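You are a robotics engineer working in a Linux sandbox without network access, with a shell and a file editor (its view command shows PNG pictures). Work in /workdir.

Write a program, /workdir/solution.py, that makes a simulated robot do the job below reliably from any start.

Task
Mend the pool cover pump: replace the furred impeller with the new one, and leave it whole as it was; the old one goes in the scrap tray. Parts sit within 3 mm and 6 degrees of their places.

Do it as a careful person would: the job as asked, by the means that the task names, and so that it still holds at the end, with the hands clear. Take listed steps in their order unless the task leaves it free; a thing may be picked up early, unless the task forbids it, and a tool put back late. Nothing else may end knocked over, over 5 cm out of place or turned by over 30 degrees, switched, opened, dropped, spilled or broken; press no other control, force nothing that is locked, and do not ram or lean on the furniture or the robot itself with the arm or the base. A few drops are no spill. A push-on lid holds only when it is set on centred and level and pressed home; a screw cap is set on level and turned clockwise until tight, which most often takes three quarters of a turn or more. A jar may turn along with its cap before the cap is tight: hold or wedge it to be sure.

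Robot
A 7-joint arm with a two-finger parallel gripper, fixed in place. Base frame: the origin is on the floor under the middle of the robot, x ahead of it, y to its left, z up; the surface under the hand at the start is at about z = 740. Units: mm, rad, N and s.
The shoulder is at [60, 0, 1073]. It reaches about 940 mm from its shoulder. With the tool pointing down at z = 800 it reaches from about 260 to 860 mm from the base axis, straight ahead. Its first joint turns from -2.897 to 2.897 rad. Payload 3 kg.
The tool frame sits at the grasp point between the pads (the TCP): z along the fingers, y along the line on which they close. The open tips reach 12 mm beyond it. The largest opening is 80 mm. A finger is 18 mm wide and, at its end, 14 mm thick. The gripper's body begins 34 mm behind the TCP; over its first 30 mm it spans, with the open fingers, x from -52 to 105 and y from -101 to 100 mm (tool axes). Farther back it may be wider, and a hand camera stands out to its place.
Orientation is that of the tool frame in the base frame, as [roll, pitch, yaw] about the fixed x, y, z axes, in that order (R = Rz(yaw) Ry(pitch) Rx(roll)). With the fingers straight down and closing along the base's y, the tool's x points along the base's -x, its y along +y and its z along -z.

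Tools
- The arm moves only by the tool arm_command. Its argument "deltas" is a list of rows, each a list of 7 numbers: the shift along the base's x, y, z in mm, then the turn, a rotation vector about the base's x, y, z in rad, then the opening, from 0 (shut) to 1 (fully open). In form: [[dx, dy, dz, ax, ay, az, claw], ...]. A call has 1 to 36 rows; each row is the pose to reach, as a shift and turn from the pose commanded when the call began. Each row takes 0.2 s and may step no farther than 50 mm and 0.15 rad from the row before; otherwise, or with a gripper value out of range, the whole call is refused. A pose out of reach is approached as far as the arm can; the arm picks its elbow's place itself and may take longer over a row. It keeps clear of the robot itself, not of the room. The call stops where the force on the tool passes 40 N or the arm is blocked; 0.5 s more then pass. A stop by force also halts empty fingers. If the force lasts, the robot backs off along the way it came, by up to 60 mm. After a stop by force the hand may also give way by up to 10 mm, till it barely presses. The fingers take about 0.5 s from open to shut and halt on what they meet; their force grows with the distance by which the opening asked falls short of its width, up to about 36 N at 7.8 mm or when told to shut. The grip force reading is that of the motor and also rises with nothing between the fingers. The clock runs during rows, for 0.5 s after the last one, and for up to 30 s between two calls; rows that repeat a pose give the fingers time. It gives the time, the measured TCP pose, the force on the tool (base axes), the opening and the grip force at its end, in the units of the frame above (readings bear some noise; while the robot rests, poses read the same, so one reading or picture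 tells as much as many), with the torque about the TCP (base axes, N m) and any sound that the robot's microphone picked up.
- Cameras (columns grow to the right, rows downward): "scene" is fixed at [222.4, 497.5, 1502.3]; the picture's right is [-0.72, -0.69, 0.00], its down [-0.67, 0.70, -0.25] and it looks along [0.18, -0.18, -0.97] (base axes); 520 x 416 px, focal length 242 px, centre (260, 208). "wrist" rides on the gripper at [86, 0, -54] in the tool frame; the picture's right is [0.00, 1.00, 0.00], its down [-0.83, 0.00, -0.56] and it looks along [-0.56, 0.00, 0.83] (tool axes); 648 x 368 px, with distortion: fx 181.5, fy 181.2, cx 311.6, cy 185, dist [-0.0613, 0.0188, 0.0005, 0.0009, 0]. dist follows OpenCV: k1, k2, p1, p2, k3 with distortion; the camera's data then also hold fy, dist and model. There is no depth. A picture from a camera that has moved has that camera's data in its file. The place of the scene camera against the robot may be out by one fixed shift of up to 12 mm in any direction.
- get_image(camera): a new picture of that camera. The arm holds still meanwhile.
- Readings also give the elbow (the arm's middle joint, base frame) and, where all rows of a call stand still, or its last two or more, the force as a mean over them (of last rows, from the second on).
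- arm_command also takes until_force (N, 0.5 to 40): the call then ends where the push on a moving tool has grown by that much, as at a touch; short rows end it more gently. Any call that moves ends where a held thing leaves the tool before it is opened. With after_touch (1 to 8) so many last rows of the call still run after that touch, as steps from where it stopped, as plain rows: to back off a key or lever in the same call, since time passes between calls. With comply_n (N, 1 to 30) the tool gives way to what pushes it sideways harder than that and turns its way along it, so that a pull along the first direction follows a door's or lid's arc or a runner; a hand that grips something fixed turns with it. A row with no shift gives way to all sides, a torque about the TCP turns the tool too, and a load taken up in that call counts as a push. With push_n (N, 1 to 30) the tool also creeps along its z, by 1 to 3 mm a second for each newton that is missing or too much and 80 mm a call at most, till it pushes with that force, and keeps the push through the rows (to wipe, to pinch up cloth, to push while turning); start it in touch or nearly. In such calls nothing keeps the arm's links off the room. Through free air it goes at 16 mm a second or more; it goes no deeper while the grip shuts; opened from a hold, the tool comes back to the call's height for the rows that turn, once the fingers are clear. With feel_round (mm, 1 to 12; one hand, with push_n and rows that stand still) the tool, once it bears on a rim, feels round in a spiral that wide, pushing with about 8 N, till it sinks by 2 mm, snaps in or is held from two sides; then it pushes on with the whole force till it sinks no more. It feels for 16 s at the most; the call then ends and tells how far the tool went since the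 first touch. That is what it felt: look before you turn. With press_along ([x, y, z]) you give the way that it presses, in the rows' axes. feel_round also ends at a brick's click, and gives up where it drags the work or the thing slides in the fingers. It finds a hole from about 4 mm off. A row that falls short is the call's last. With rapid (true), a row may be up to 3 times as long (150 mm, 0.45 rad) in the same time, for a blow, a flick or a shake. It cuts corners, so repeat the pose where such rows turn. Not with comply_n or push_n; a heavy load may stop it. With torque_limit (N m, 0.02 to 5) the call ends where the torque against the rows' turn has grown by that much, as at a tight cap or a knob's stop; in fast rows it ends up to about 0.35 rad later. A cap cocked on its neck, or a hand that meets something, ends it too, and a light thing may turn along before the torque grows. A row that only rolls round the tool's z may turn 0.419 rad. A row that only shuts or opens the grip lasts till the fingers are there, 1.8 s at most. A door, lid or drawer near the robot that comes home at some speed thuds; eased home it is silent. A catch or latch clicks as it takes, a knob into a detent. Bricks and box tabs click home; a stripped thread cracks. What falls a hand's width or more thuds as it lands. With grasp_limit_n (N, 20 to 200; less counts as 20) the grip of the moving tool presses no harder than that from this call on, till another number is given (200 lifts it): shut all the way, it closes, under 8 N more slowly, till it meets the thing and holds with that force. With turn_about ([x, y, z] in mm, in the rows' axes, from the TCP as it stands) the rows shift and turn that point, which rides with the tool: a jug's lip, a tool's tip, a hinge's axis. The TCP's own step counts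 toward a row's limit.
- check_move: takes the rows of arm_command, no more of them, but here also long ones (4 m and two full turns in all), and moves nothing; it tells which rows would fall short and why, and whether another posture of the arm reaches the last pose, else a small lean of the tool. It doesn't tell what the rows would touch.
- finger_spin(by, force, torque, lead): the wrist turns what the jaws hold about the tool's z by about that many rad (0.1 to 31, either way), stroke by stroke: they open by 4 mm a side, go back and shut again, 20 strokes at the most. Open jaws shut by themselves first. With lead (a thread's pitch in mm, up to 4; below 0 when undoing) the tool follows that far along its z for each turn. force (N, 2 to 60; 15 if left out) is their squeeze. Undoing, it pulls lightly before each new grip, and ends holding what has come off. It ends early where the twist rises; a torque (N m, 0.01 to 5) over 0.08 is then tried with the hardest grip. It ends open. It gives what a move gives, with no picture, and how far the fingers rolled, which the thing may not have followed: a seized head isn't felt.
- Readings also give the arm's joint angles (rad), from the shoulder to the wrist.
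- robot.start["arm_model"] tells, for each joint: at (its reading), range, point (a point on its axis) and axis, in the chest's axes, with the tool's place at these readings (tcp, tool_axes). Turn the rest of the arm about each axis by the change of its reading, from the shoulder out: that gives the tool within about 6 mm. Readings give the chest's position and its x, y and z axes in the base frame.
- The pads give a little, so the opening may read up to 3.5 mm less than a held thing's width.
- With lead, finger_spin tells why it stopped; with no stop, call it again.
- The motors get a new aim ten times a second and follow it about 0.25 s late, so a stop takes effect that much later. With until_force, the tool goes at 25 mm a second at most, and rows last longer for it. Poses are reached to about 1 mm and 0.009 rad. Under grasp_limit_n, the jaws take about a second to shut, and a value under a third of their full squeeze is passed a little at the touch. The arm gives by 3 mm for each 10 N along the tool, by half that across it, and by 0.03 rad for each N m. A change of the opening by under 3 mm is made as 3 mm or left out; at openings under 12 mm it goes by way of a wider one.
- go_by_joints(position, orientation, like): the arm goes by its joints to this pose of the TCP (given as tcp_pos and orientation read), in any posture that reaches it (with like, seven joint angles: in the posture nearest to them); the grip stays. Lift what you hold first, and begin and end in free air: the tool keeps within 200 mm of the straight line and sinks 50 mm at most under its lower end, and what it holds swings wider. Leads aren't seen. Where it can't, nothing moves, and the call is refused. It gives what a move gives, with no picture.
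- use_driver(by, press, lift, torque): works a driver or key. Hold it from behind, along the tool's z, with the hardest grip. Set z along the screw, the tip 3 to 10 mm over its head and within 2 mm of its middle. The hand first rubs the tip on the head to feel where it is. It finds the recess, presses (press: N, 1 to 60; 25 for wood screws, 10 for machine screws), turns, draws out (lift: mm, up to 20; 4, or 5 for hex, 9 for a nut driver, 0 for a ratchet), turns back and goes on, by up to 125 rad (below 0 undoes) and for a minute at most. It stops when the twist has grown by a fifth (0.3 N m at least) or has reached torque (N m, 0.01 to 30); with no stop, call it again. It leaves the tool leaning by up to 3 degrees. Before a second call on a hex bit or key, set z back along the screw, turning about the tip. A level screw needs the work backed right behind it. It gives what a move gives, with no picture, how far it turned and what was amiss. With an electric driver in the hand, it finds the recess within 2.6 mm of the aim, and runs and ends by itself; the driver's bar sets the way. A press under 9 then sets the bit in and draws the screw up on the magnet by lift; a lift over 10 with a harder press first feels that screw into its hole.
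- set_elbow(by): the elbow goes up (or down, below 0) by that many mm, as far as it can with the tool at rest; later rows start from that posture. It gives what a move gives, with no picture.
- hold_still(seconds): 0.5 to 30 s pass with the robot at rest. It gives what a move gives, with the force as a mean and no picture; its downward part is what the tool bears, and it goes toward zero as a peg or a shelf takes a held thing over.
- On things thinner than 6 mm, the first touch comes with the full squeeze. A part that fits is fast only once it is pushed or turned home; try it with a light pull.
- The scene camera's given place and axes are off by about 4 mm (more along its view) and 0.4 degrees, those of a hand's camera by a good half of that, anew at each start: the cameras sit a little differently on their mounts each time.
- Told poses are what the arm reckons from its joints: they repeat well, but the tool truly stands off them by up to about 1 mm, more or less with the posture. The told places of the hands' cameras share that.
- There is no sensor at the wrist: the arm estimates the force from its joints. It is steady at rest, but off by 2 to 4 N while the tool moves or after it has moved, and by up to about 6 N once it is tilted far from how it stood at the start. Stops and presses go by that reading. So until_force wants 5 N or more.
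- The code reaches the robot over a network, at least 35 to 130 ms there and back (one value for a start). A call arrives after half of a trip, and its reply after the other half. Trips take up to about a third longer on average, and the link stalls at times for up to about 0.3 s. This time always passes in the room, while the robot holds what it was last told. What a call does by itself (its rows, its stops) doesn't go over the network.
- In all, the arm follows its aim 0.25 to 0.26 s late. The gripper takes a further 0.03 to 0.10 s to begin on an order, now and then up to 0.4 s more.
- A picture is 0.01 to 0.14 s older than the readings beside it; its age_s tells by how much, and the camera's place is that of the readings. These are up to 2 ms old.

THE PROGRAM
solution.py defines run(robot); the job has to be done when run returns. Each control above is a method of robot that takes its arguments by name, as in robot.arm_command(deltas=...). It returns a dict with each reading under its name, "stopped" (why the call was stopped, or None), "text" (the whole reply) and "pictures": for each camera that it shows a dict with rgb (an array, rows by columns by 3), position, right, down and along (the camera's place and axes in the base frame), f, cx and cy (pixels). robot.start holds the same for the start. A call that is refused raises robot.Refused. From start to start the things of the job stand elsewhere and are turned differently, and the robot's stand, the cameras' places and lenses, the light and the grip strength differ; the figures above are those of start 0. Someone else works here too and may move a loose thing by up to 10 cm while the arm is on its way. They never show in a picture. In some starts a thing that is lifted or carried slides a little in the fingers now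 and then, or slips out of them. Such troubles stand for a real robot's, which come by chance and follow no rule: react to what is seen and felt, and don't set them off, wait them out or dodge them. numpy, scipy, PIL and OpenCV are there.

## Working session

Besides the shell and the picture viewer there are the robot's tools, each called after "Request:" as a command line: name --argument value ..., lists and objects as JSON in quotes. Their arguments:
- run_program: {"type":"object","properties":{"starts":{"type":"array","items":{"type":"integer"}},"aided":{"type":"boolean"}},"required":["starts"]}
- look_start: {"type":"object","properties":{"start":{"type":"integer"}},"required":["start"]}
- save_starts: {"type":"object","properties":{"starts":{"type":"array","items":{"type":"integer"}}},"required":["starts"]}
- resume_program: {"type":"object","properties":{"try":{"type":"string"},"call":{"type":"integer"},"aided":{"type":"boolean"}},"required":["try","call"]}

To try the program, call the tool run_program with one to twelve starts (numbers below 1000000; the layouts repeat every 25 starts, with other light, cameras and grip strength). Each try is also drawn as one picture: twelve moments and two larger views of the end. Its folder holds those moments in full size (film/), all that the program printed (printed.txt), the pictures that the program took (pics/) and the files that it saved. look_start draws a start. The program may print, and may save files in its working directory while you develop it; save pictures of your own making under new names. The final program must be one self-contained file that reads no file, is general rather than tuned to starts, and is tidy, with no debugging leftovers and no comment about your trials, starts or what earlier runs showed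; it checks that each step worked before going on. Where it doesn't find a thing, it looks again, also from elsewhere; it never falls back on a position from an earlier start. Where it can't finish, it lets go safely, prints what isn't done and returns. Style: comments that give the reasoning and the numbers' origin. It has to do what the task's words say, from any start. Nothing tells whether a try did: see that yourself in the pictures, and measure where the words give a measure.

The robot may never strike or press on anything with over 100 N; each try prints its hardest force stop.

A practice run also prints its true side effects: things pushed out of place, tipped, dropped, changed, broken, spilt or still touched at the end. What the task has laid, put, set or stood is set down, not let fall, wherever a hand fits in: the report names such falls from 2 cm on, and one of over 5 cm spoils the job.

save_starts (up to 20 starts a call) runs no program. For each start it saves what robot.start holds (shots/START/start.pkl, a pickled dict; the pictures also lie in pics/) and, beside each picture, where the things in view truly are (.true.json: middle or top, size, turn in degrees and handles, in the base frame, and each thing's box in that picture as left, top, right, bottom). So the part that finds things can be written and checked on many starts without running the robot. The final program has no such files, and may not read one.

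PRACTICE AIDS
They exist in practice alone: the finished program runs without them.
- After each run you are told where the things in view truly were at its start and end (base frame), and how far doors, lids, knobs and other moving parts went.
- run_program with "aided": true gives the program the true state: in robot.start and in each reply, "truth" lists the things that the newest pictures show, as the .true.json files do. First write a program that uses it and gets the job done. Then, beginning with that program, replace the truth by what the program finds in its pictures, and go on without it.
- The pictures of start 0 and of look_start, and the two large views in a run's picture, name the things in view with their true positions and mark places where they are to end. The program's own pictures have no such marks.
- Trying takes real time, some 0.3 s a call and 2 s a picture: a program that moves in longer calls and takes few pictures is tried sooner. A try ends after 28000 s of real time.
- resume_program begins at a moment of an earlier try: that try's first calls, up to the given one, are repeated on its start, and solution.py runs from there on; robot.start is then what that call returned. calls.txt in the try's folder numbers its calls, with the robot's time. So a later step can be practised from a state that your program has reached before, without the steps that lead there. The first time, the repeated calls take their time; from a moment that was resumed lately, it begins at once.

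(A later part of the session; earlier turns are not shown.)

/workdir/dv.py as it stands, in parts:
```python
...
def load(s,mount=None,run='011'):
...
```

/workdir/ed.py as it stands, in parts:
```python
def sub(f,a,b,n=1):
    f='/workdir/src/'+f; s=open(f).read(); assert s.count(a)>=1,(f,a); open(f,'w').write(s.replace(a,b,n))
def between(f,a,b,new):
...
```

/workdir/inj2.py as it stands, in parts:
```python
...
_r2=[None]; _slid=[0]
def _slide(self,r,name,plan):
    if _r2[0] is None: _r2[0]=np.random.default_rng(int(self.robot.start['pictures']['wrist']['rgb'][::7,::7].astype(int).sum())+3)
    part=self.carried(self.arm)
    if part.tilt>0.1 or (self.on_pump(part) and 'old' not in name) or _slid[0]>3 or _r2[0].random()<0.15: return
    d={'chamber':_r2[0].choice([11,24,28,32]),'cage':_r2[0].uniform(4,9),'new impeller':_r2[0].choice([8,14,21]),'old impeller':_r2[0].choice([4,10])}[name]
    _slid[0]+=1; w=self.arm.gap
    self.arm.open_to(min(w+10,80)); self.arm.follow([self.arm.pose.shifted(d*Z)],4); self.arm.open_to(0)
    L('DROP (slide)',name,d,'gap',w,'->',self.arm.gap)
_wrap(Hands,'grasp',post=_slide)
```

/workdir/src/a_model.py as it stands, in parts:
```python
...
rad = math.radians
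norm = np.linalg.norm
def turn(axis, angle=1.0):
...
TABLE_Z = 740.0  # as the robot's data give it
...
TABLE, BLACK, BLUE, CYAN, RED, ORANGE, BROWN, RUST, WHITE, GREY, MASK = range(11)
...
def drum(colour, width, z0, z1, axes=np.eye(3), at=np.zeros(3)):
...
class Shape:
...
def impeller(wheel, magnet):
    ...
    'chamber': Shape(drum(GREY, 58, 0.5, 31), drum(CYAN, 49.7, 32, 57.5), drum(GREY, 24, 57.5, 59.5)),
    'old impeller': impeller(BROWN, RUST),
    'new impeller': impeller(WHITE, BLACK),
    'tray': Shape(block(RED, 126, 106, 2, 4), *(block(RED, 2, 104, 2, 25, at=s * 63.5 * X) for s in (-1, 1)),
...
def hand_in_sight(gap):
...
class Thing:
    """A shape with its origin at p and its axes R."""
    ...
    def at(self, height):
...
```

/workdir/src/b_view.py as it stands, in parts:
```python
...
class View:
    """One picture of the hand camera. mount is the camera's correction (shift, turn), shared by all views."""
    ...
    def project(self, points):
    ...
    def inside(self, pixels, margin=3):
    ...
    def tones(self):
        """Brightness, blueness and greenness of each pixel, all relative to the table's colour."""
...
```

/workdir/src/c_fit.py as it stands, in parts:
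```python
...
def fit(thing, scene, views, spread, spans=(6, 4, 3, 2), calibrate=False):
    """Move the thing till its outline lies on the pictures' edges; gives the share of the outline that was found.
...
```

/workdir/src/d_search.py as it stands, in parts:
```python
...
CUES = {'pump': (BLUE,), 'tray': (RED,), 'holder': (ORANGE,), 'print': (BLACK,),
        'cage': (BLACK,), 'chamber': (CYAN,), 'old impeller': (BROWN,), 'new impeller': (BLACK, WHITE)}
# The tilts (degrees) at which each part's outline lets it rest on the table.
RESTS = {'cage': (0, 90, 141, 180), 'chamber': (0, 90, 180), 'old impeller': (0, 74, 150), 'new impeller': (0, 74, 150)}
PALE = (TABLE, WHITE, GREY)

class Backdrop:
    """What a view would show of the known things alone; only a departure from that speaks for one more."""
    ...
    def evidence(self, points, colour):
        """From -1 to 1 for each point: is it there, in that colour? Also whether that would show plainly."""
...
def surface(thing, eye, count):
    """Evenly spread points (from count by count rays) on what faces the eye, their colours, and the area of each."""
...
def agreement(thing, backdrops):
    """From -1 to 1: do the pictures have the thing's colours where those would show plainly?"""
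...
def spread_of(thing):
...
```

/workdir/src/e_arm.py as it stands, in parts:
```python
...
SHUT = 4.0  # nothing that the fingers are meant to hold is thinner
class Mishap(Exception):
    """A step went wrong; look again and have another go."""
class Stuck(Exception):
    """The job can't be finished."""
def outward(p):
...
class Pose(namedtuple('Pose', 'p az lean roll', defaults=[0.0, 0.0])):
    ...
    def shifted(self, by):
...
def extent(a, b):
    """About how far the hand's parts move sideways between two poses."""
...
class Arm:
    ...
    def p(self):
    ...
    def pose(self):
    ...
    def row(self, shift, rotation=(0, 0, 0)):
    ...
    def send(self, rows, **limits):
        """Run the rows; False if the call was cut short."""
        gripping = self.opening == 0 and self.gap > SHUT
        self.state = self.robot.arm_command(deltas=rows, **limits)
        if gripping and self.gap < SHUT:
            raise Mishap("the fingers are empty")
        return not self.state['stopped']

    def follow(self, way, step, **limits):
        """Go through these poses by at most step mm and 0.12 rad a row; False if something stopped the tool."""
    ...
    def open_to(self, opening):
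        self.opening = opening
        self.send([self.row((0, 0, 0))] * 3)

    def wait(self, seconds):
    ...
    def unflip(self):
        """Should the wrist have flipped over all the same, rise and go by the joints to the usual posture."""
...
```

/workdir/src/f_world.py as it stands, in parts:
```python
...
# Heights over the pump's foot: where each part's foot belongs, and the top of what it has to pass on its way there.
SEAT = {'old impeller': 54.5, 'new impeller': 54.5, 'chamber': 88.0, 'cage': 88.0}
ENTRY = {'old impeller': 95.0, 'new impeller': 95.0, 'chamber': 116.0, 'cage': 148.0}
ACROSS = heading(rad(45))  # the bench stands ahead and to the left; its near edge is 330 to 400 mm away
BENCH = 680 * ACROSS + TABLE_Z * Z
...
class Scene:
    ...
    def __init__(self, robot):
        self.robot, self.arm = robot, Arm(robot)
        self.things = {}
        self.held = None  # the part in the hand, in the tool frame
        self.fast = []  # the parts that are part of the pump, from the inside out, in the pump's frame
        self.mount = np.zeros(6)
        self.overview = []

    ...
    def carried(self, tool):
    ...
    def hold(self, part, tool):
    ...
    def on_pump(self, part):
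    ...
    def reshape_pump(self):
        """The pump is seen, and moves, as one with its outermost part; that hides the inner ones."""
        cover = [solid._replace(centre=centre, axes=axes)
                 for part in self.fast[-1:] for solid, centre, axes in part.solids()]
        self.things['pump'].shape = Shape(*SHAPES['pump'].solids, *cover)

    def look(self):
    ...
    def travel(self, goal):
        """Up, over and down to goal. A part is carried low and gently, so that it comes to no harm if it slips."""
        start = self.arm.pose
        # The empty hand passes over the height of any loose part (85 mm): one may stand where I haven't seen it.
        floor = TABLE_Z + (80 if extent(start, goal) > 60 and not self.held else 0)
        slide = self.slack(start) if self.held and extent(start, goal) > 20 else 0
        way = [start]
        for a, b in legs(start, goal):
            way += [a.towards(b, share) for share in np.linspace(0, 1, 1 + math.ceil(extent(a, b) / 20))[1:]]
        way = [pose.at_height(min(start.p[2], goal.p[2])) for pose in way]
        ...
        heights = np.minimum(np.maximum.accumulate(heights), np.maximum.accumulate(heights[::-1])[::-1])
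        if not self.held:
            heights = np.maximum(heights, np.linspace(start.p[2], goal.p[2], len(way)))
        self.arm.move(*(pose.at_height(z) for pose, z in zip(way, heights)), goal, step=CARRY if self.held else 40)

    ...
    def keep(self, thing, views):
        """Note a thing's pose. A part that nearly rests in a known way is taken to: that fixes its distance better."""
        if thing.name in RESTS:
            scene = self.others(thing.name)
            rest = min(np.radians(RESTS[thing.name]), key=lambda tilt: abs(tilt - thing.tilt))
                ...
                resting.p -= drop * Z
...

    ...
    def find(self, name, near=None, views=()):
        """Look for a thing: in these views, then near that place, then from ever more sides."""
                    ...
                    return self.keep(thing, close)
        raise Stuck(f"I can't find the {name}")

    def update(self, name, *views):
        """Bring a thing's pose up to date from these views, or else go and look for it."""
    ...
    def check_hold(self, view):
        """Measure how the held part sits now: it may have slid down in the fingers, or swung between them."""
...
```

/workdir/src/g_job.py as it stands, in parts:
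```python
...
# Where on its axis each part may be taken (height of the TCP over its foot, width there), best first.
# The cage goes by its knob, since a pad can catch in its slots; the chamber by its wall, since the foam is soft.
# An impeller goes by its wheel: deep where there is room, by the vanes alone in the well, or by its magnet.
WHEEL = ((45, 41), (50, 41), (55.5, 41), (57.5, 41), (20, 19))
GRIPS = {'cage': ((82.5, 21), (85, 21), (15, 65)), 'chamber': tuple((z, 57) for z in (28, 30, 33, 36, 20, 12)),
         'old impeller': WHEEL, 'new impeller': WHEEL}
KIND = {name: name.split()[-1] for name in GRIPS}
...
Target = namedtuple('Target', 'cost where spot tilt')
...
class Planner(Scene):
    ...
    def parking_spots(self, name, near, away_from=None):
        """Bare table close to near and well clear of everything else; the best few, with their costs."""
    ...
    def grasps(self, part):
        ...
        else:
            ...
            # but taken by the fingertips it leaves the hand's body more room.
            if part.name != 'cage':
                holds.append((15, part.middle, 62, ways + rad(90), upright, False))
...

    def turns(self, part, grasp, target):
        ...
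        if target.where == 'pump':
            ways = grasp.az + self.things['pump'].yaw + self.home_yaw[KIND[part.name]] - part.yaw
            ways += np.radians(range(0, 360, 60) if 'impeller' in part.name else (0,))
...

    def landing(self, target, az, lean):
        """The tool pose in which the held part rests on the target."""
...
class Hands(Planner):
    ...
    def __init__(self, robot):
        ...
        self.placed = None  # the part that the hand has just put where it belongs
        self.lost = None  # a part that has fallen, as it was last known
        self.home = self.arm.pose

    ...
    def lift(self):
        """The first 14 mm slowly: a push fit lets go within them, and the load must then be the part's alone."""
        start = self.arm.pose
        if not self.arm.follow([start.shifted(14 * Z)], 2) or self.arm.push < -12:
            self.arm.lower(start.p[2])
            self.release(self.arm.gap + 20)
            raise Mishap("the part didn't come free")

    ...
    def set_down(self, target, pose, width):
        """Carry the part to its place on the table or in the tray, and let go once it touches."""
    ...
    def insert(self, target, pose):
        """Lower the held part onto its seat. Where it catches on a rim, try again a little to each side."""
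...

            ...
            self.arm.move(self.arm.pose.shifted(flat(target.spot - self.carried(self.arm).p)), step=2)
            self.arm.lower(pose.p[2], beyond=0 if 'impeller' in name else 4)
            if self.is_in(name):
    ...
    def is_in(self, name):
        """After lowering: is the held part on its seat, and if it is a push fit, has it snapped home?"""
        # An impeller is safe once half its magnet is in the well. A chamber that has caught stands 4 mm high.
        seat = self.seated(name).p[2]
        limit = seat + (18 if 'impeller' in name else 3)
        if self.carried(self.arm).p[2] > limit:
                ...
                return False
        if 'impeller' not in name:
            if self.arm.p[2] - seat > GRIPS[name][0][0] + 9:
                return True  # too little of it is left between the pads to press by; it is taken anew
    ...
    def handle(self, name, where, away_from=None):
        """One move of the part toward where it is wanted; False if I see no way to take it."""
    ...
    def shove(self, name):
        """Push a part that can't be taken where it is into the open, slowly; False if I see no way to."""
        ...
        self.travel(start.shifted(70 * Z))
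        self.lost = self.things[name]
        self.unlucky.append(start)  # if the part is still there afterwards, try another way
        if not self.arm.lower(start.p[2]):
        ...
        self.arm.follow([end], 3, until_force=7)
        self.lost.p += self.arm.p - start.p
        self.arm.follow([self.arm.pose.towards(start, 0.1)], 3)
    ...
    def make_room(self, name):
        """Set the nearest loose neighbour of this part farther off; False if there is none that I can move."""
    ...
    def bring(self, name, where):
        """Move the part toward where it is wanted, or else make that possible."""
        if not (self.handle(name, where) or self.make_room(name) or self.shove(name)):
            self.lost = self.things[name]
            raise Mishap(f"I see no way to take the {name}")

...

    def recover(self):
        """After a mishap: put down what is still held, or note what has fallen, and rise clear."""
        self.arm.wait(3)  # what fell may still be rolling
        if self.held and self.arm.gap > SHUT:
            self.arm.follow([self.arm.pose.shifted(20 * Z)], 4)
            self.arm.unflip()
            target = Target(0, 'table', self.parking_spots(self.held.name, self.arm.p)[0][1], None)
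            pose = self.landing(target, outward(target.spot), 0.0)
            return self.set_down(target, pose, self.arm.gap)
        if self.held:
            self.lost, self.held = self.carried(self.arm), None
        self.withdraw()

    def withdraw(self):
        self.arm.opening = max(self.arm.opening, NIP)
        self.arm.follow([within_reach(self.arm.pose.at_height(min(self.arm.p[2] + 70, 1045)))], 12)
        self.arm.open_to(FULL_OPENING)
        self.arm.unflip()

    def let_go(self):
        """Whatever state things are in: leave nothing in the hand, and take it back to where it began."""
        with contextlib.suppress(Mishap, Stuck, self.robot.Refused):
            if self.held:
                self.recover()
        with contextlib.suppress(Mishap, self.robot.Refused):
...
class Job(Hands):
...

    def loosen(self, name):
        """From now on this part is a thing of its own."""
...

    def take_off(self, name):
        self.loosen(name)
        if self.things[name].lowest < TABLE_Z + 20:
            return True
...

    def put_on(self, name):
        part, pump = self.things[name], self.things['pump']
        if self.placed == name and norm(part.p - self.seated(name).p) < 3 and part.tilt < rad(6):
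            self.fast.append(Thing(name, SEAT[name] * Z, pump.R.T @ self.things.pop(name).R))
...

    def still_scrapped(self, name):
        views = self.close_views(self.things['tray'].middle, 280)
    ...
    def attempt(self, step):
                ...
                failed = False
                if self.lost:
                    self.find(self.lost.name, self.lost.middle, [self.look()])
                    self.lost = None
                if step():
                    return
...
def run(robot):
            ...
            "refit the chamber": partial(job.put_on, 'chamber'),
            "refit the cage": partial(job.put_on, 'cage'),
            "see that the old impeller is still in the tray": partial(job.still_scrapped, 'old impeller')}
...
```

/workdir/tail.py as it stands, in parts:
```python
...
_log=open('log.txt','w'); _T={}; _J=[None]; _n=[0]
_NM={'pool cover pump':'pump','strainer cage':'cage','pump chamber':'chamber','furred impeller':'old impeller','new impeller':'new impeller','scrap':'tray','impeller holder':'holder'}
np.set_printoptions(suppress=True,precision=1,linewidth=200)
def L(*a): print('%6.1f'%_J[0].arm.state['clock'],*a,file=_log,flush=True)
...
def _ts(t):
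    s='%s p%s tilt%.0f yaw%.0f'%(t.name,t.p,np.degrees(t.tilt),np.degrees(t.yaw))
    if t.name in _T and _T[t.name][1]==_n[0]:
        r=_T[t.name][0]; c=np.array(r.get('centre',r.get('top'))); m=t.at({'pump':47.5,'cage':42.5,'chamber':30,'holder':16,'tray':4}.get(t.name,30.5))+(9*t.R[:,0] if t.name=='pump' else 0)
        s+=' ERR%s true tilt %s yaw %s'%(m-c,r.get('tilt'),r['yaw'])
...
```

View /tmp/m.png

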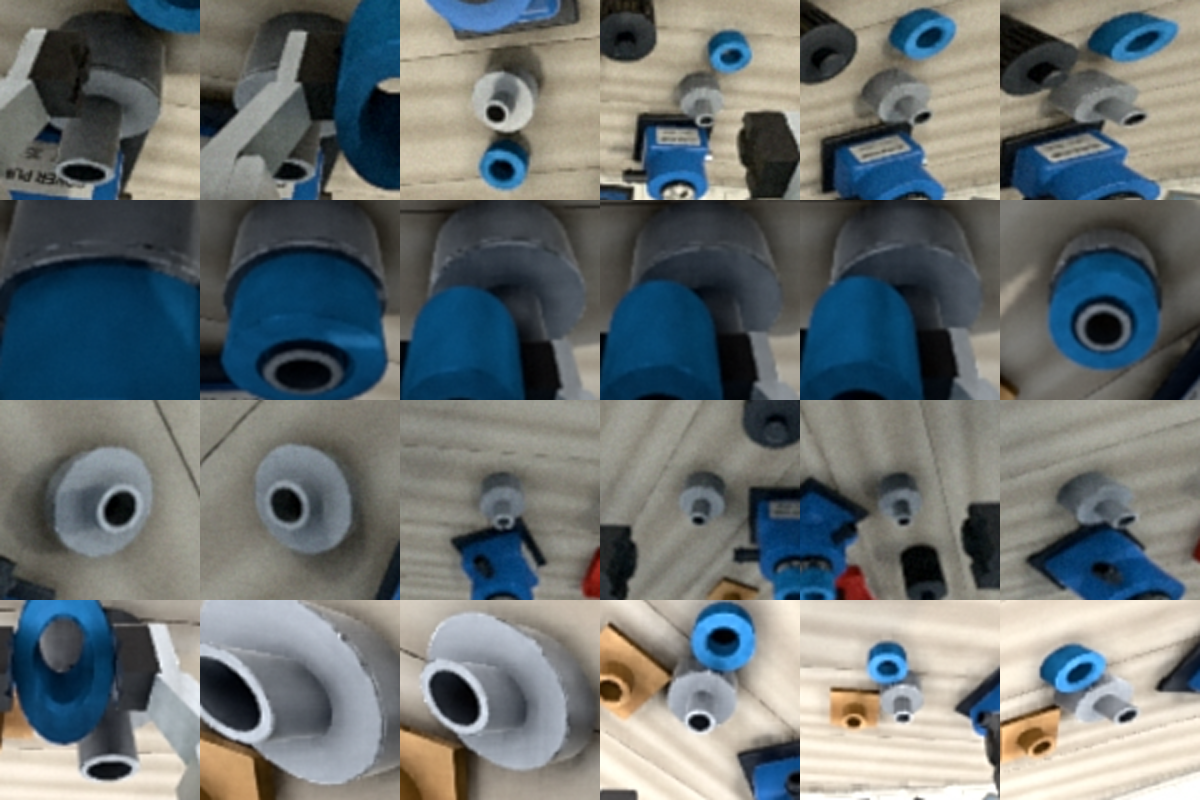

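```bash
cd /workdir; cp -r src /tmp/src_v5; cat > /tmp/e.py <<'EOF'
import sys; sys.path.insert(0,'/workdir')
from ed import *
sub('a_model.py', """    'old impeller': impeller(BROWN, RUST),
""", """    # The foam sits loose round the chamber's spout, so a slip can part the two.
    'bare chamber': Shape(drum(GREY, 58, 0.5, 31), drum(GREY, 24, 31, 59.5), drum(BLACK, 17, 59.5, 59.7)),
    'foam': Shape(drum(CYAN, 49.7, 0, 25.5)),
    'old impeller': impeller(BROWN, RUST),
""")
sub('d_search.py', """        'cage': (BLACK,), 'chamber': (CYAN,), 'old impeller': (BROWN,), 'new impeller': (BLACK, WHITE)}
""", """        'cage': (BLACK,), 'chamber': (CYAN,), 'bare chamber': (GREY,), 'foam': (CYAN,),
        'old impeller': (BROWN,), 'new impeller': (BLACK, WHITE)}
""")
sub('d_search.py', """RESTS = {'cage': (0, 90, 141, 180), 'chamber': (0, 90, 180), 'old impeller': (0, 74, 150), 'new impeller': (0, 74, 150)}
""", """RESTS = {'cage': (0, 90, 141, 180), 'chamber': (0, 90, 180), 'bare chamber': (0, 90, 121, 180), 'foam': (0, 90),
         'old impeller': (0, 74, 150), 'new impeller': (0, 74, 150)}
""")
sub('f_world.py', """SEAT = {'old impeller': 54.5, 'new impeller': 54.5, 'chamber': 88.0, 'cage': 88.0}
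ENTRY = {'old impeller': 95.0, 'new impeller': 95.0, 'chamber': 116.0, 'cage': 148.0}
""", """SEAT = {'old impeller': 54.5, 'new impeller': 54.5, 'chamber': 88, 'bare chamber': 88, 'foam': 120, 'cage': 88}
ENTRY = {'old impeller': 95, 'new impeller': 95, 'chamber': 116, 'bare chamber': 116, 'foam': 148, 'cage': 148}
""")
EOF
python /tmp/e.py; sed -i "s/'pump chamber':'chamber',/'pump chamber':'chamber','filter foam':'foam',/" tail.py dv.py; cat > /tmp/t.py <<'EOF'
exec(open('/workdir/dv.py').read())
import time
np.set_printoptions(suppress=True,precision=1)
for s in (2,7,10,16):
    fs=sorted(glob.glob(f'runs/033_start{s}/v*.pkl'))
    for f in fs[-11:] if s!=7 else fs[-10::3]:
        d=pickle.load(open(f,'rb')); t=d['truth'].get('chamber')
        if not t: continue
        v=View(d['pic'],Thing('hand',d['hand'][0],d['hand'][1],hand_in_sight(round(d['hand'][2]))),d['mount']); c=np.array(t['centre'])
        sc=[Thing(*a) for a in d['things'] if a[0]!='chamber']
        th=Thing('bare chamber',c-30*Z); th.p[2]=740
        sup=fit(th,sc,[v],spread_of(th)); b=[Backdrop(v,sc)]
        pts,col,_=surface(th,v.eye,60); ev,pl=b[0].evidence(pts,col)
        px=v.project(pts[col==GREY]).astype(int); ok=v.inside(px); tn=v.tones[px[ok,1],px[ok,0]]
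        print(s,f[-7:-4],'d%.0f'%norm(c-v.eye),'sup %.2f agr %.2f'%(sup,agreement(th,b)),'grey ev %.2f'%ev[col==GREY].mean(),'err',th.at(30)-c,'tilt %.0f'%np.degrees(th.tilt),np.round(np.median(tn,axis=0)*100))
EOF
export OMP_NUM_THREADS=1 OPENBLAS_NUM_THREADS=1; python /tmp/t.py
```

```text
2 046 d314 sup 0.95 agr 0.59 grey ev 0.89 err [ 0.8 -0.8  1.3] tilt 0 [61. 19. -2.]
2 047 d294 sup 0.98 agr 0.53 grey ev 0.89 err [ 1.  -0.4  0.5] tilt 0 [63. 16. -2.]
2 048 d506 sup 0.85 agr 0.45 grey ev 0.80 err [1.5 0.1 0.4] tilt 1 [64. 14. -1.]
2 049 d506 sup 0.93 agr 0.33 grey ev 0.84 err [1.2 0.8 0.6] tilt 1 [64. 14. -2.]
2 050 d561 sup 0.93 agr 0.35 grey ev 0.86 err [ 0.6  1.6 -0.3] tilt 1 [61. 14. -2.]
2 051 d579 sup 0.98 agr 0.10 grey ev 0.77 err [-0.3 -0.3 -0.2] tilt 3 [57. 13. -1.]
2 052 d362 sup 0.97 agr 0.52 grey ev 0.79 err [-0.5 -1.1 -2.3] tilt 1 [89. 14. -2.]
2 053 d437 sup 0.85 agr 0.37 grey ev 0.85 err [ 1.6 -0.7  0.2] tilt 2 [55. 17. -2.]
2 054 d622 sup 0.93 agr 0.91 grey ev 0.71 err [2.1 0.7 0.2] tilt 0 [57. 10. -0.]
2 055 d559 sup 0.85 agr 0.78 grey ev 0.78 err [0.6 0.4 1. ] tilt 1 [60. 12. -1.]
2 056 d704 sup 0.98 agr 0.37 grey ev 0.77 err [0.2 1.5 0.2] tilt 0 [55. 12. -1.]
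7 056 d177 sup 1.00 agr 0.00 grey ev 0.20 err [ 0.2  1.  -0.3] tilt 0 [57. 23. -3.]
7 059 d137 sup 0.54 agr 0.03 grey ev 0.68 err [-1.4  0.5  1.7] tilt 2 [39. 25. -2.]
7 062 d140 sup 0.54 agr 0.02 grey ev 0.64 err [-1.5 -0.3  0.4] tilt 3 [38. 25. -2.]
7 065 d143 sup 0.46 agr 0.03 grey ev 0.59 err [-1.1  0.3  1.4] tilt 3 [39. 26. -2.]
10 057 d260 sup 1.00 agr 0.67 grey ev 0.52 err [-0.4  1.5 -0. ] tilt 1 [78. 18. -2.]
10 058 d482 sup 0.83 agr 0.19 grey ev 0.87 err [ 1.8 -0.2 -0.7] tilt 3 [67. 17. -1.]
10 059 d359 sup 0.98 agr 0.57 grey ev 0.87 err [-0.4  0.6 -1.5] tilt 0 [79. 16. -2.]
10 060 d514 sup 0.92 agr 0.12 grey ev 0.87 err [ 0.4  3.3 -0.2] tilt 3 [55. 18. -1.]
10 061 d236 sup 0.99 agr 0.75 grey ev 0.65 err [0.3 0.9 1.4] tilt 1 [78. 18. -2.]
10 062 d236 sup 0.96 agr 0.76 grey ev 0.68 err [0.4 1.6 1. ] tilt 1 [81. 19. -2.]
10 063 d622 sup 0.98 agr 0.17 grey ev 0.82 err [-0.   1.3  1.9] tilt 0 [48. 12. -0.]
10 064 d525 sup 0.96 agr 0.36 grey ev 0.79 err [-0.4  1.5  3.4] tilt 2 [50. 12. -0.]
10 065 d641 sup 0.88 agr 0.70 grey ev 0.79 err [1.5 1.7 1.4] tilt 2 [48. 12. -0.]
10 066 d256 sup 0.97 agr 0.06 grey ev 0.33 err [ 0.5  1.4 -0.8] tilt 0 [83. 20. -3.]
10 067 d258 sup 1.00 agr 0.28 grey ev 0.38 err [-0.1  1.5  0.6] tilt 1 [84. 18. -2.]
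16 046 d307 sup 0.84 agr 0.48 grey ev 0.84 err [-0.9 -1.5 -0.5] tilt 1 [69. 19. -2.]
16 047 d299 sup 0.93 agr 0.91 grey ev 0.89 err [-2.7 -2.   1.7] tilt 1 [70. 19. -2.]
16 048 d461 sup 0.87 agr 0.75 grey ev 0.81 err [-0.9 -1.7 -1.3] tilt 2 [65. 15. -2.]
16 049 d443 sup 0.94 agr 0.31 grey ev 0.75 err [ 0.2 -0.6 -2.1] tilt 2 [71. 16. -2.]
16 050 d482 sup 0.83 agr 0.32 grey ev 0.76 err [-0.9  0.5 -1.5] tilt 1 [69. 17. -2.]
16 051 d517 sup 0.75 agr -0.01 grey ev 0.68 err [-0.4 -1.5  0.2] tilt 0 [56. 15. -2.]
16 052 d380 sup 1.00 agr 0.45 grey ev 0.77 err [-1.5 -1.1 -0.9] tilt 1 [83. 13. -2.]
16 053 d471 sup 0.85 agr 0.70 grey ev 0.91 err [-0.4 -1.5 -1.6] tilt 1 [61. 17. -2.]
16 054 d584 sup 0.96 agr 0.77 grey ev 0.66 err [-1.3 -1.8 -1.2] tilt 2 [53. 10. -1.]
16 055 d492 sup 0.83 agr 0.14 grey ev 0.68 err [-0.6 -0.3 -1.2] tilt 1 [65. 14. -2.]
16 056 d615 sup 0.86 agr 0.21 grey ev 0.41 err [-1.1  0.  -1.1] tilt 2 [59.  9. -1.]
```

```bash
cd /workdir; cat > /tmp/e.py <<'EOF'
import sys; sys.path.insert(0,'/workdir')
from ed import *
between('e_arm.py', "        gripping = self.opening == 0", "        return not self.state['stopped']", """        before = self.gap
        self.state = self.robot.arm_command(deltas=rows, **limits)
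        # The pads give by up to 3.5 mm; the least step between two widths of a part is 8 mm (chamber to foam).
        if self.opening == 0 and self.gap < before - 6:
            raise Mishap("the part has slipped")
""")
sub('e_arm.py', """        self.send([self.row((0, 0, 0))] * 3)
""", """        self.state = self.robot.arm_command(deltas=[self.row((0, 0, 0))] * 3)
""")
sub('f_world.py', """        self.mount = np.zeros(6)
""", """        self.lost = []  # the parts that have fallen, as they were last known
        self.mount = np.zeros(6)
""")
sub('f_world.py', '''with its outermost part; that hides the inner ones."""''', '''with its parts; the outer two hide the rest."""''')
sub('f_world.py', "self.fast[-1:] for solid", "self.fast[-2:] for solid")
sub('f_world.py', """        start = self.arm.pose
        # The empty hand passes over the height of any loose part (85 mm): one may stand where I haven't seen it.
        floor = TABLE_Z + (80 if extent(start, goal) > 60 and not self.held else 0)
""", """        start, low = self.arm.pose, self.held and not self.lost
        # Else the hand passes over the height of any loose part (85 mm): one may stand where I haven't seen it.
        floor = TABLE_Z + (80 if extent(start, goal) > 60 and not low else 0)
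""")
sub('f_world.py', """        if not self.held:
            heights = np.maximum""", """        if not low:
            heights = np.maximum""")
sub('f_world.py', """        if thing.name in RESTS:
            scene = self.others""", """        if thing.name == 'foam' and thing.tilt > rad(115):  # it is the same either way up
            thing = Thing('foam', 2 * thing.middle - thing.p, thing.R @ turn(X, math.pi))
        if thing.name in RESTS:
            scene = self.others""")
sub('f_world.py', """        raise Stuck(f"I can't find the {name}")

    def update""", '''        if name != 'chamber':
            raise Stuck(f"I can't find the {name}")
        self.lost = [Thing(piece, like.p) for piece in ('foam', 'bare chamber')]
        raise Mishap("the chamber seems to have lost its foam")

    def seek_lost(self):
        while self.lost:
            self.find(self.lost[0].name, self.lost[0].middle, [self.look()])
            del self.lost[0]

    def update''')
between('g_job.py', "GRIPS = {", "KIND =", """WALL = tuple((height, 57) for height in (28, 30, 33, 36, 20, 12))
GRIPS = {'cage': ((82.5, 21), (85, 21), (15, 65)), 'chamber': WALL, 'bare chamber': (*WALL, (50, 24)),
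         'foam': ((17, 49), (20, 49), (13, 49)), 'old impeller': WHEEL, 'new impeller': WHEEL}
PUSH_FITS = ('cage', 'chamber', 'bare chamber')  # the others just drop into place
""")
sub('g_job.py', "since the foam is soft.", "since the foam is loose.")
sub('g_job.py', "            if part.name != 'cage':", "            if part.name not in ('cage', 'foam'):")
sub('g_job.py', "self.home_yaw[KIND[part.name]]", "self.home_yaw.get(KIND[part.name], 0)")
sub('g_job.py', """        self.lost = None  # a part that has fallen, as it was last known
""", "")
sub('g_job.py', "beyond=0 if 'impeller' in name else 4)", "beyond=4 if name in PUSH_FITS else 0)")
sub('g_job.py', """        # An impeller is safe once half its magnet is in the well. A chamber that has caught stands 4 mm high.
""", """        # A chamber that has caught stands 4 mm high. The magnet in its well and the foam on its spout are
        # guided for 28 mm or more, so they are safe well before they are down.
""")
sub('g_job.py', "(18 if 'impeller' in name else 3)", "(3 if name in PUSH_FITS else 18)")
sub('g_job.py', "        if 'impeller' not in name:\n            if self.arm.p[2] - seat", "        if name in PUSH_FITS:\n            if self.arm.p[2] - seat")
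sub('g_job.py', """        self.lost = self.things[name]
        self.unlucky""", """        self.lost.append(self.things[name])
        self.unlucky""")
sub('g_job.py', "self.lost.p += self.arm.p - start.p", "self.things[name].p += self.arm.p - start.p")
sub('g_job.py', """        if not (self.handle(name, where) or self.make_room(name) or self.shove(name)):
            self.lost = self.things[name]
""", """        if name != 'foam' and 'foam' in self.things and self.things['foam'].lowest > TABLE_Z + 20:
            name, where = 'foam', 'table'  # it has landed on something, where it would be in the way
        if not (self.handle(name, where) or self.make_room(name) or self.shove(name)):
            self.lost.append(self.things[name])
""")
between('g_job.py', "    def recover(self):", "    def withdraw(self):", '''    def recover(self):
        """After a mishap: note what has fallen, rise clear, and put down what is still held."""
        self.arm.wait(3)  # what fell may still be rolling
        if self.held and self.arm.gap < SHUT:
            self.lost.append(self.carried(self.arm))
            self.held = None
        if not self.held:
            return self.withdraw()
        if self.held.name == 'chamber' and self.arm.gap < 53:
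            # Its wall has slid past the fingertips, 16 mm or more, and has left the foam between them.
            body = self.carried(self.arm)
            self.lost.append(Thing('bare chamber', body.p))
            self.hold(Thing('foam', body.at(SEAT['foam'] - SEAT['chamber']) - 16 * Z, body.R), self.arm)
        self.arm.follow([self.arm.pose.shifted(35 * Z)], 4)  # enough to draw the foam off its spout
        self.arm.unflip()
        self.check_hold(self.look())
        self.seek_lost()
        spot = self.parking_spots(self.held.name, self.arm.p)[0][1]
        target = Target(0, 'table', spot, 0 if self.carried(self.arm).tilt < rad(30) else None)
        return self.set_down(target, self.landing(target, outward(spot), 0.0), self.arm.gap)

''')
sub('g_job.py', """        with contextlib.suppress(Mishap, Stuck, self.robot.Refused):
            if self.held:
""", """        self.lost.clear()
        with contextlib.suppress(Mishap, Stuck, self.robot.Refused):
            if self.held:
""")
sub('g_job.py', """    def loosen(self, name):""", '''    def known_as(self, name):
        return 'bare chamber' if name == 'chamber' and 'bare chamber' in self.things else name

    def loosen(self, name):''')
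sub('g_job.py', """    def take_off(self, name):
""", """    def take_off(self, name):
        name = self.known_as(name)
""")
sub('g_job.py', """    def put_on(self, name):
""", """    def put_on(self, name):
        name = self.known_as(name)
""")
sub('g_job.py', """    def still_scrapped(self, name):""", """    def put_foam_back(self):
        return 'foam' not in self.things or self.put_on('foam')

    def still_scrapped(self, name):""")
sub('g_job.py', """                if self.lost:
                    self.find(self.lost.name, self.lost.middle, [self.look()])
                    self.lost = None
""", """                self.seek_lost()
""")
sub('g_job.py', """            "refit the cage": partial""", """            "refit its foam if that came off": job.put_foam_back,
            "refit the cage": partial""")
EOF
python /tmp/e.py; grep -n "lost" src/*.py | cut -c1-150
python - <<'EOF'
s=open('/workdir/tail.py').read()
s=s.replace("""    if t.name in _T and _T[t.name][1]==_n[0]:
        r=_T[t.name][0]""","""    k=t.name.replace('bare ','')
    if k in _T and _T[k][1]==_n[0]:
        r=_T[k][0]""").replace("'chamber':30,","'chamber':30,'bare chamber':30,'foam':12.7,")
open('/workdir/tail.py','w').write(s)
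s=open('/workdir/inj2.py').read()
s=s.replace("    d={'chamber':_r2[0].choice([11,24,28,32])","    if name in ('foam','bare chamber'): return\n    d={'chamber':_r2[0].choice([17,20,24,28,32])")
s=s.replace("    self.arm.open_to(min(w+10,80)); self.arm.follow([self.arm.pose.shifted(d*Z)],4); self.arm.open_to(0)\n    L('DROP (slide)',name,d,'gap',w,'->',self.arm.gap)","    self.arm.open_to(min(w+10,80)); self.arm.follow([self.arm.pose.shifted(d*Z)],4); self.arm.open_to(0)\n    L('DROP (slide)',name,d,'gap',w,'->',self.arm.gap)\n    self.arm.state=dict(self.arm.state,finger_gap=w)")
s=s.replace("(self.on_pump(part) and 'old' not in name)","(self.on_pump(part) and (name=='cage' or name=='chamber' and _r2[0].random()<0.7))")
open('/workdir/inj2.py','w').write(s)
EOF
./mk.sh dev inj2.py; awk 'length>120{print FILENAME": "FNR": "length}' src/*.py
```

```text
src/f_world.py:26:        self.lost = []  # the parts that have fallen, as they were last known
src/f_world.py:80:        start, low = self.arm.pose, self.held and not self.lost
src/f_world.py:184:        self.lost = [Thing(piece, like.p) for piece in ('foam', 'bare chamber')]
src/f_world.py:185:        raise Mishap("the chamber seems to have lost its foam")
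src/f_world.py:187:    def seek_lost(self):
src/f_world.py:188:        while self.lost:
src/f_world.py:189:            self.find(self.lost[0].name, self.lost[0].middle, [self.look()])
src/f_world.py:190:            del self.lost[0]
src/g_job.py:387:        self.lost.append(self.things[name])
src/g_job.py:410:            self.lost.append(self.things[name])
src/g_job.py:422:            self.lost.append(self.carried(self.arm))
src/g_job.py:429:            self.lost.append(Thing('bare chamber', body.p))
src/g_job.py:434:        self.seek_lost()
src/g_job.py:447:        self.lost.clear()
src/g_job.py:519:                self.seek_lost()
```

Request:
run_program --starts '[0,2,7,10,13,16]' --aided true

```text
start 0: the program ran to its end; ended at 576 s after 340 calls; force stops 0; side effects: none; picture: runs/034_start0/film.png
truly, at the start (base frame, mm): pool cover pump middle [449.0, 645.0, 787.0], turned 11.0 degrees; new impeller middle [276.0, 437.0, 770.0], turned -153.0 degrees; filter foam middle [440.0, 644.0, 874.0], turned 11.0 degrees; pump chamber middle [440.0, 644.0, 858.0], turned 11.0 degrees; strainer cage middle [440.0, 644.0, 871.0], turned 11.0 degrees; scrap top [240.0, 750.0, 744.0], turned -45.0 degrees; impeller holder middle [537.0, 439.0, 756.0], turned -45.0 degrees
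truly, at the end (base frame, mm): pool cover pump middle [450.0, 645.0, 787.0], turned 11.0 degrees; filter foam middle [435.0, 352.0, 752.0], turned -7.0 degrees; pump chamber middle [441.0, 643.0, 858.0], turned 14.0 degrees; strainer cage middle [268.0, 586.0, 782.0], turned 22.0 degrees; furred impeller middle [242.0, 749.0, 775.0], turned 46.0 degrees; scrap top [240.0, 750.0, 744.0], turned -45.0 degrees; impeller holder middle [537.0, 439.0, 756.0], turned -45.0 degrees
the part has slipped; trying again
the part has slipped; trying again
the fingers didn't close on the foam as they should; trying again
the fingers didn't close on the foam as they should; trying again
the fingers didn't close on the foam as they should; trying again
the fingers didn't close on the foam as they should; trying again
the fingers didn't close on the foam as they should; trying again
the fingers didn't close on the foam as they should; trying again
the fingers didn't close on the foam as they should; trying again
the fingers didn't close on the foam as they should; trying again
the fingers didn't close on the foam as they should; trying again
the fingers didn't close on the foam as they should; trying again
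Stopped: the fingers didn't close on the foam as they should. Not done: refit its foam if that came off; refit the cage; see that the old impeller is still in the tray.

start 2: the program ran to its end; ended at 638 s after 371 calls; force stops 0; side effects: none; picture: runs/034_start2/film.png
truly, at the start (base frame, mm): pool cover pump middle [528.0, 648.0, 787.0], turned -44.0 degrees; new impeller middle [357.0, 622.0, 770.0], turned -63.0 degrees; filter foam middle [522.0, 655.0, 874.0], turned -44.0 degrees; pump chamber middle [522.0, 655.0, 858.0], turned -44.0 degrees; strainer cage middle [522.0, 655.0, 871.0], turned -44.0 degrees; scrap top [240.0, 750.0, 744.0], turned -45.0 degrees; impeller holder middle [537.0, 438.0, 756.0], turned -45.0 degrees
truly, at the end (base frame, mm): pool cover pump middle [529.0, 649.0, 787.0], turned -43.0 degrees; filter foam middle [506.0, 556.0, 752.0], turned -48.0 degrees; pump chamber middle [522.0, 655.0, 858.0], turned -78.0 degrees; strainer cage middle [447.0, 365.0, 782.0], turned -55.0 degrees; furred impeller middle [242.0, 750.0, 775.0], turned -14.0 degrees; scrap top [240.0, 750.0, 744.0], turned -45.0 degrees; impeller holder middle [537.0, 438.0, 756.0], turned -45.0 degrees
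the part has slipped; trying again
the fingers didn't close on the foam as they should; trying again
the fingers didn't close on the foam as they should; trying again
the fingers didn't close on the foam as they should; trying again
the fingers didn't close on the foam as they should; trying again
the fingers didn't close on the foam as they should; trying again
the fingers didn't close on the foam as they should; trying again
the fingers didn't close on the foam as they should; trying again
the fingers didn't close on the foam as they should; trying again
the fingers didn't close on the foam as they should; trying again
the fingers didn't close on the foam as they should; trying again
Stopped: the fingers didn't close on the foam as they should. Not done: refit its foam if that came off; refit the cage; see that the old impeller is still in the tray.

start 7: the program ran to its end; ended at 788 s after 456 calls; force stops 0; side effects: none; picture: runs/034_start7/film.png
truly, at the start (base frame, mm): pool cover pump middle [620.0, 564.0, 787.0], turned -22.0 degrees; new impeller middle [552.0, 287.0, 770.0], turned -34.0 degrees; filter foam middle [611.0, 567.0, 874.0], turned -22.0 degrees; pump chamber middle [611.0, 567.0, 858.0], turned -22.0 degrees; strainer cage middle [611.0, 567.0, 871.0], turned -22.0 degrees; scrap top [311.0, 679.0, 744.0], turned -45.0 degrees
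truly, at the end (base frame, mm): pool cover pump middle [620.0, 564.0, 787.0], turned -22.0 degrees; filter foam middle [453.0, 369.0, 752.0], turned 7.0 degrees; pump chamber middle [611.0, 567.0, 858.0], turned -38.0 degrees; strainer cage middle [428.0, 574.0, 782.0], turned -7.0 degrees; furred impeller middle [312.0, 677.0, 775.0], turned -20.0 degrees; scrap top [311.0, 679.0, 744.0], turned -45.0 degrees
the part has slipped; trying again
the foam won't go onto its seat; trying again
the foam won't go onto its seat; trying again
the foam touched nothing; trying again
the foam touched nothing; trying again
the foam touched nothing; trying again
the foam touched nothing; trying again
the foam touched nothing; trying again
the foam touched nothing; trying again
the foam touched nothing; trying again
the foam touched nothing; trying again
Stopped: the foam touched nothing. Not done: refit its foam if that came off; refit the cage; see that the old impeller is still in the tray.

start 10: the program ran to its end; ended at 645 s after 271 calls; force stops 0; side effects: none; picture: runs/034_start10/film.png
truly, at the start (base frame, mm): pool cover pump middle [542.0, 604.0, 787.0], turned -105.0 degrees; new impeller middle [627.0, 436.0, 770.0], turned 59.0 degrees; filter foam middle [544.0, 613.0, 874.0], turned -105.0 degrees; strainer cage middle [544.0, 613.0, 871.0], turned -105.0 degrees; scrap top [417.0, 785.0, 744.0], turned -45.0 degrees
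truly, at the end (base frame, mm): pool cover pump middle [542.0, 605.0, 787.0], turned -105.0 degrees; new impeller middle [627.0, 436.0, 770.0], turned 59.0 degrees; filter foam middle [428.0, 469.0, 785.0], turned -105.0 degrees; pump chamber middle [428.0, 469.0, 770.0], turned -105.0 degrees; strainer cage middle [257.0, 618.0, 782.0], turned -82.0 degrees; furred impeller middle [521.0, 757.0, 757.0], turned 65.0 degrees; scrap top [416.0, 787.0, 744.0], turned -45.0 degrees
the part has slipped; trying again
I see no way to take the old impeller; trying again
I see no way to take the old impeller; trying again
I see no way to take the old impeller; trying again
I see no way to take the old impeller; trying again
I see no way to take the old impeller; trying again
I see no way to take the old impeller; trying again
I see no way to take the old impeller; trying again
I see no way to take the old impeller; trying again
I see no way to take the old impeller; trying again
Stopped: I see no way to take the old impeller. Not done: put the old impeller in the tray; fit the new impeller; refit the chamber; refit its foam if that came off; refit the cage; see that the old impeller is still in the tray.

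start 13: the program ran to its end; ended at 652 s after 356 calls; force stops 0; side effects: none; picture: runs/034_start13/film.png
truly, at the start (base frame, mm): pool cover pump middle [644.0, 503.0, 787.0], turned -114.0 degrees; new impeller middle [614.0, 253.0, 780.0], turned 138.0 degrees; filter foam middle [648.0, 511.0, 874.0], turned -114.0 degrees; strainer cage middle [648.0, 511.0, 871.0], turned -114.0 degrees; scrap top [452.0, 537.0, 744.0], turned -45.0 degrees
truly, at the end (base frame, mm): pool cover pump middle [645.0, 502.0, 787.0], turned -115.0 degrees; filter foam middle [751.0, 153.0, 752.0], turned -156.0 degrees; pump chamber middle [648.0, 510.0, 858.0], turned 7.0 degrees; strainer cage middle [514.0, 386.0, 782.0], turned -115.0 degrees; furred impeller middle [454.0, 537.0, 775.0], turned -95.0 degrees; scrap top [452.0, 537.0, 744.0], turned -45.0 degrees
the part has slipped; trying again
the fingers didn't close on the foam as they should; trying again
the fingers didn't close on the foam as they should; trying again
the fingers didn't close on the foam as they should; trying again
the fingers didn't close on the foam as they should; trying again
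the fingers didn't close on the foam as they should; trying again
the fingers didn't close on the foam as they should; trying again
the fingers didn't close on the foam as they should; trying again
the fingers didn't close on the foam as they should; trying again
the fingers didn't close on the foam as they should; trying again
the fingers didn't close on the foam as they should; trying again
Stopped: the fingers didn't close on the foam as they should. Not done: refit its foam if that came off; refit the cage; see that the old impeller is still in the tray.

start 16: the program ran to its end; ended at 712 s after 392 calls; force stops 0; side effects: none; picture: runs/034_start16/film.png
truly, at the start (base frame, mm): pool cover pump middle [325.0, 596.0, 787.0], turned -72.0 degrees; new impeller middle [370.0, 453.0, 770.0], turned 89.0 degrees; filter foam middle [322.0, 604.0, 874.0], turned -72.0 degrees; pump chamber middle [322.0, 604.0, 858.0], turned -72.0 degrees; strainer cage middle [322.0, 604.0, 871.0], turned -72.0 degrees; scrap top [205.0, 785.0, 744.0], turned -45.0 degrees
truly, at the end (base frame, mm): pool cover pump middle [325.0, 596.0, 787.0], turned -72.0 degrees; new impeller middle [321.0, 604.0, 825.0], turned 107.0 degrees; filter foam middle [689.0, 248.0, 752.0], turned -59.0 degrees; pump chamber middle [322.0, 604.0, 858.0], turned 176.0 degrees; strainer cage middle [142.0, 608.0, 782.0], turned -78.0 degrees; furred impeller middle [211.0, 785.0, 761.0], turned -22.0 degrees; scrap top [205.0, 785.0, 744.0], turned -45.0 degrees
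the part has slipped; trying again
the part has slipped; trying again
the part has slipped; trying again
the fingers didn't close on the foam as they should; trying again
the fingers didn't close on the foam as they should; trying again
the fingers didn't close on the foam as they should; trying again
the fingers didn't close on the foam as they should; trying again
the fingers didn't close on the foam as they should; trying again
the fingers didn't close on the foam as they should; trying again
the fingers didn't close on the foam as they should; trying again
the fingers didn't close on the foam as they should; trying again
the fingers didn't close on the foam as they should; trying again
the fingers didn't close on the foam as they should; trying again
Stopped: the fingers didn't close on the foam as they should. Not done: refit its foam if that came off; refit the cage; see that the old impeller is still in the tray.
```

```bash
cd /workdir; cat res.py; python res.py 034 | cut -c1-160
```

```text
import sys,glob,re
for d in sorted(glob.glob('/workdir/runs/%s*'%sys.argv[1]),key=lambda d:int(d.split('start')[-1])):
    L=open(d+'/log.txt').read().split('\n')
    ev=[l[:150] for l in L if re.search('!!|FIND|NOT CONF|NO PLAN|DROP|move to|SHOVE|blocked|passed|MISSING|is_in False|Trace',l)]
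    print(d.split('/')[-1],L[-2][:40]); [print('   ',e) for e in ev[:int(sys.argv[2]) if len(sys.argv)>2 else 8]]
034_start0  575.5 END cpu 96 pics 66
     145.2 DROP (slide) old impeller 4 gap 40.2 -> 39.9
     178.7 DROP (slide) new impeller 21 gap 40.9 -> 11.2
     180.7 !! #87 lift Mishap('the part has slipped')
     214.2 DROP (slide) new impeller 14 gap 40.9 -> 39.9
     253.0 DROP (slide) chamber 24 gap 57.0 -> 49.7
     255.0 !! #137 lift Mishap('the part has slipped')
     260.9 FIND bare chamber
     347.3 !! #195 grasp Mishap("the fingers didn't close on the foam as they should")
034_start2  638.2 END cpu 135 pics 73
     150.0 DROP (slide) old impeller 4 gap 40.2 -> 40.0
     220.5 DROP (slide) chamber 32 gap 57.2 -> 48.8
     222.5 !! #113 lift Mishap('the part has slipped')
     228.4 FIND bare chamber
     333.5  NO PLAN foam p[461.2 595.9 740. ] tilt0 yaw-0 ERR[ 1.2 -0.1  0.7] true tilt 180 yaw -55.0
     351.1 DROP (slide) cage 7.631885359483554 gap 21.0 -> 20.6
     363.0  NO PLAN foam p[461.2 595.9 740. ] tilt0 yaw-0 ERR[ 1.2 -0.1  0.7] true tilt 180 yaw -55.0
     363.0  SHOVE foam p[461.2 595.9 740. ] tilt0 yaw-0 ERR[ 1.2 -0.1  0.7] true tilt 180 yaw -55.0 ('[428.1 629.  766. ] az-15 l24', 'roll -12', array([ 
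034_start7  788.4 END cpu 138 pics 114
     149.8 DROP (slide) old impeller 4 gap 40.3 -> 40.3
     224.2 DROP (slide) chamber 17 gap 56.2 -> 48.3
     226.2 !! #113 lift Mishap('the part has slipped')
     232.3 FIND bare chamber
     293.8  is_in False foot [-0.4  0.7  5.3] F [2.2, -0.2, 1.0]
     353.6  v45 NOT CONFIRMED foam foam p[612.5 567.4 879.9] tilt13 yaw-21 ERR[ 32.1 160.1 133.3] true tilt 162 yaw 80.0
     353.6 FIND foam
     412.6  is_in False foot [ 1.9 -1.1 25.9] F [1.7, 0.2, 0.8]
034_start10  645.3 END cpu 216 pics 65
     154.0 DROP (slide) old impeller 4 gap 40.5 -> 40.1
     159.6 !! #70 travel Mishap('the part has slipped')
     166.8 FIND old impeller
     193.9  NO PLAN old impeller p[443.5 698.9 749.2] tilt74 yaw8 ERR[0.6 1.2 0.6] true tilt 74 yaw 118.0
     215.5 DROP (slide) cage 7.045951770061056 gap 20.7 -> 20.7
     228.1  NO PLAN old impeller p[443.5 698.9 749.2] tilt74 yaw8 ERR[0.6 1.2 0.6] true tilt 74 yaw 118.0
     228.1  SHOVE old impeller p[443.5 698.9 749.2] tilt74 yaw8 ERR[0.6 1.2 0.6] true tilt 74 yaw 118.0 ('[451.9 705.2 782. ] az-106 l0', 'roll 24', array
     252.2 FIND old impeller
034_start13  651.6 END cpu 107 pics 67
     120.5 DROP (slide) chamber 20 gap 56.8 -> 49.2
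     122.4 !! #48 lift Mishap('the part has slipped')
     128.4 FIND bare chamber
     231.4 DROP (slide) old impeller 4 gap 40.2 -> 39.8
     265.7 DROP (slide) new impeller 14 gap 40.8 -> 40.2
     415.0 !! #213 grasp Mishap("the fingers didn't close on the foam as they should")
     436.4 !! #227 grasp Mishap("the fingers didn't close on the foam as they should")
     457.1 !! #241 grasp Mishap("the fingers didn't close on the foam as they should")
034_start16  712.5 END cpu 155 pics 82
      86.5 !! #28 travel Mishap('the part has slipped')
      93.3 FIND cage
     193.6 DROP (slide) old impeller 4 gap 40.3 -> 40.0
     197.5 !! #91 travel Mishap('the part has slipped')
     204.3 FIND old impeller
     357.1 DROP (slide) new impeller 14 gap 40.9 -> 39.8
     396.4 DROP (slide) chamber 17 gap 57.0 -> 48.4
     398.3 !! #188 lift Mishap('the part has slipped')
```

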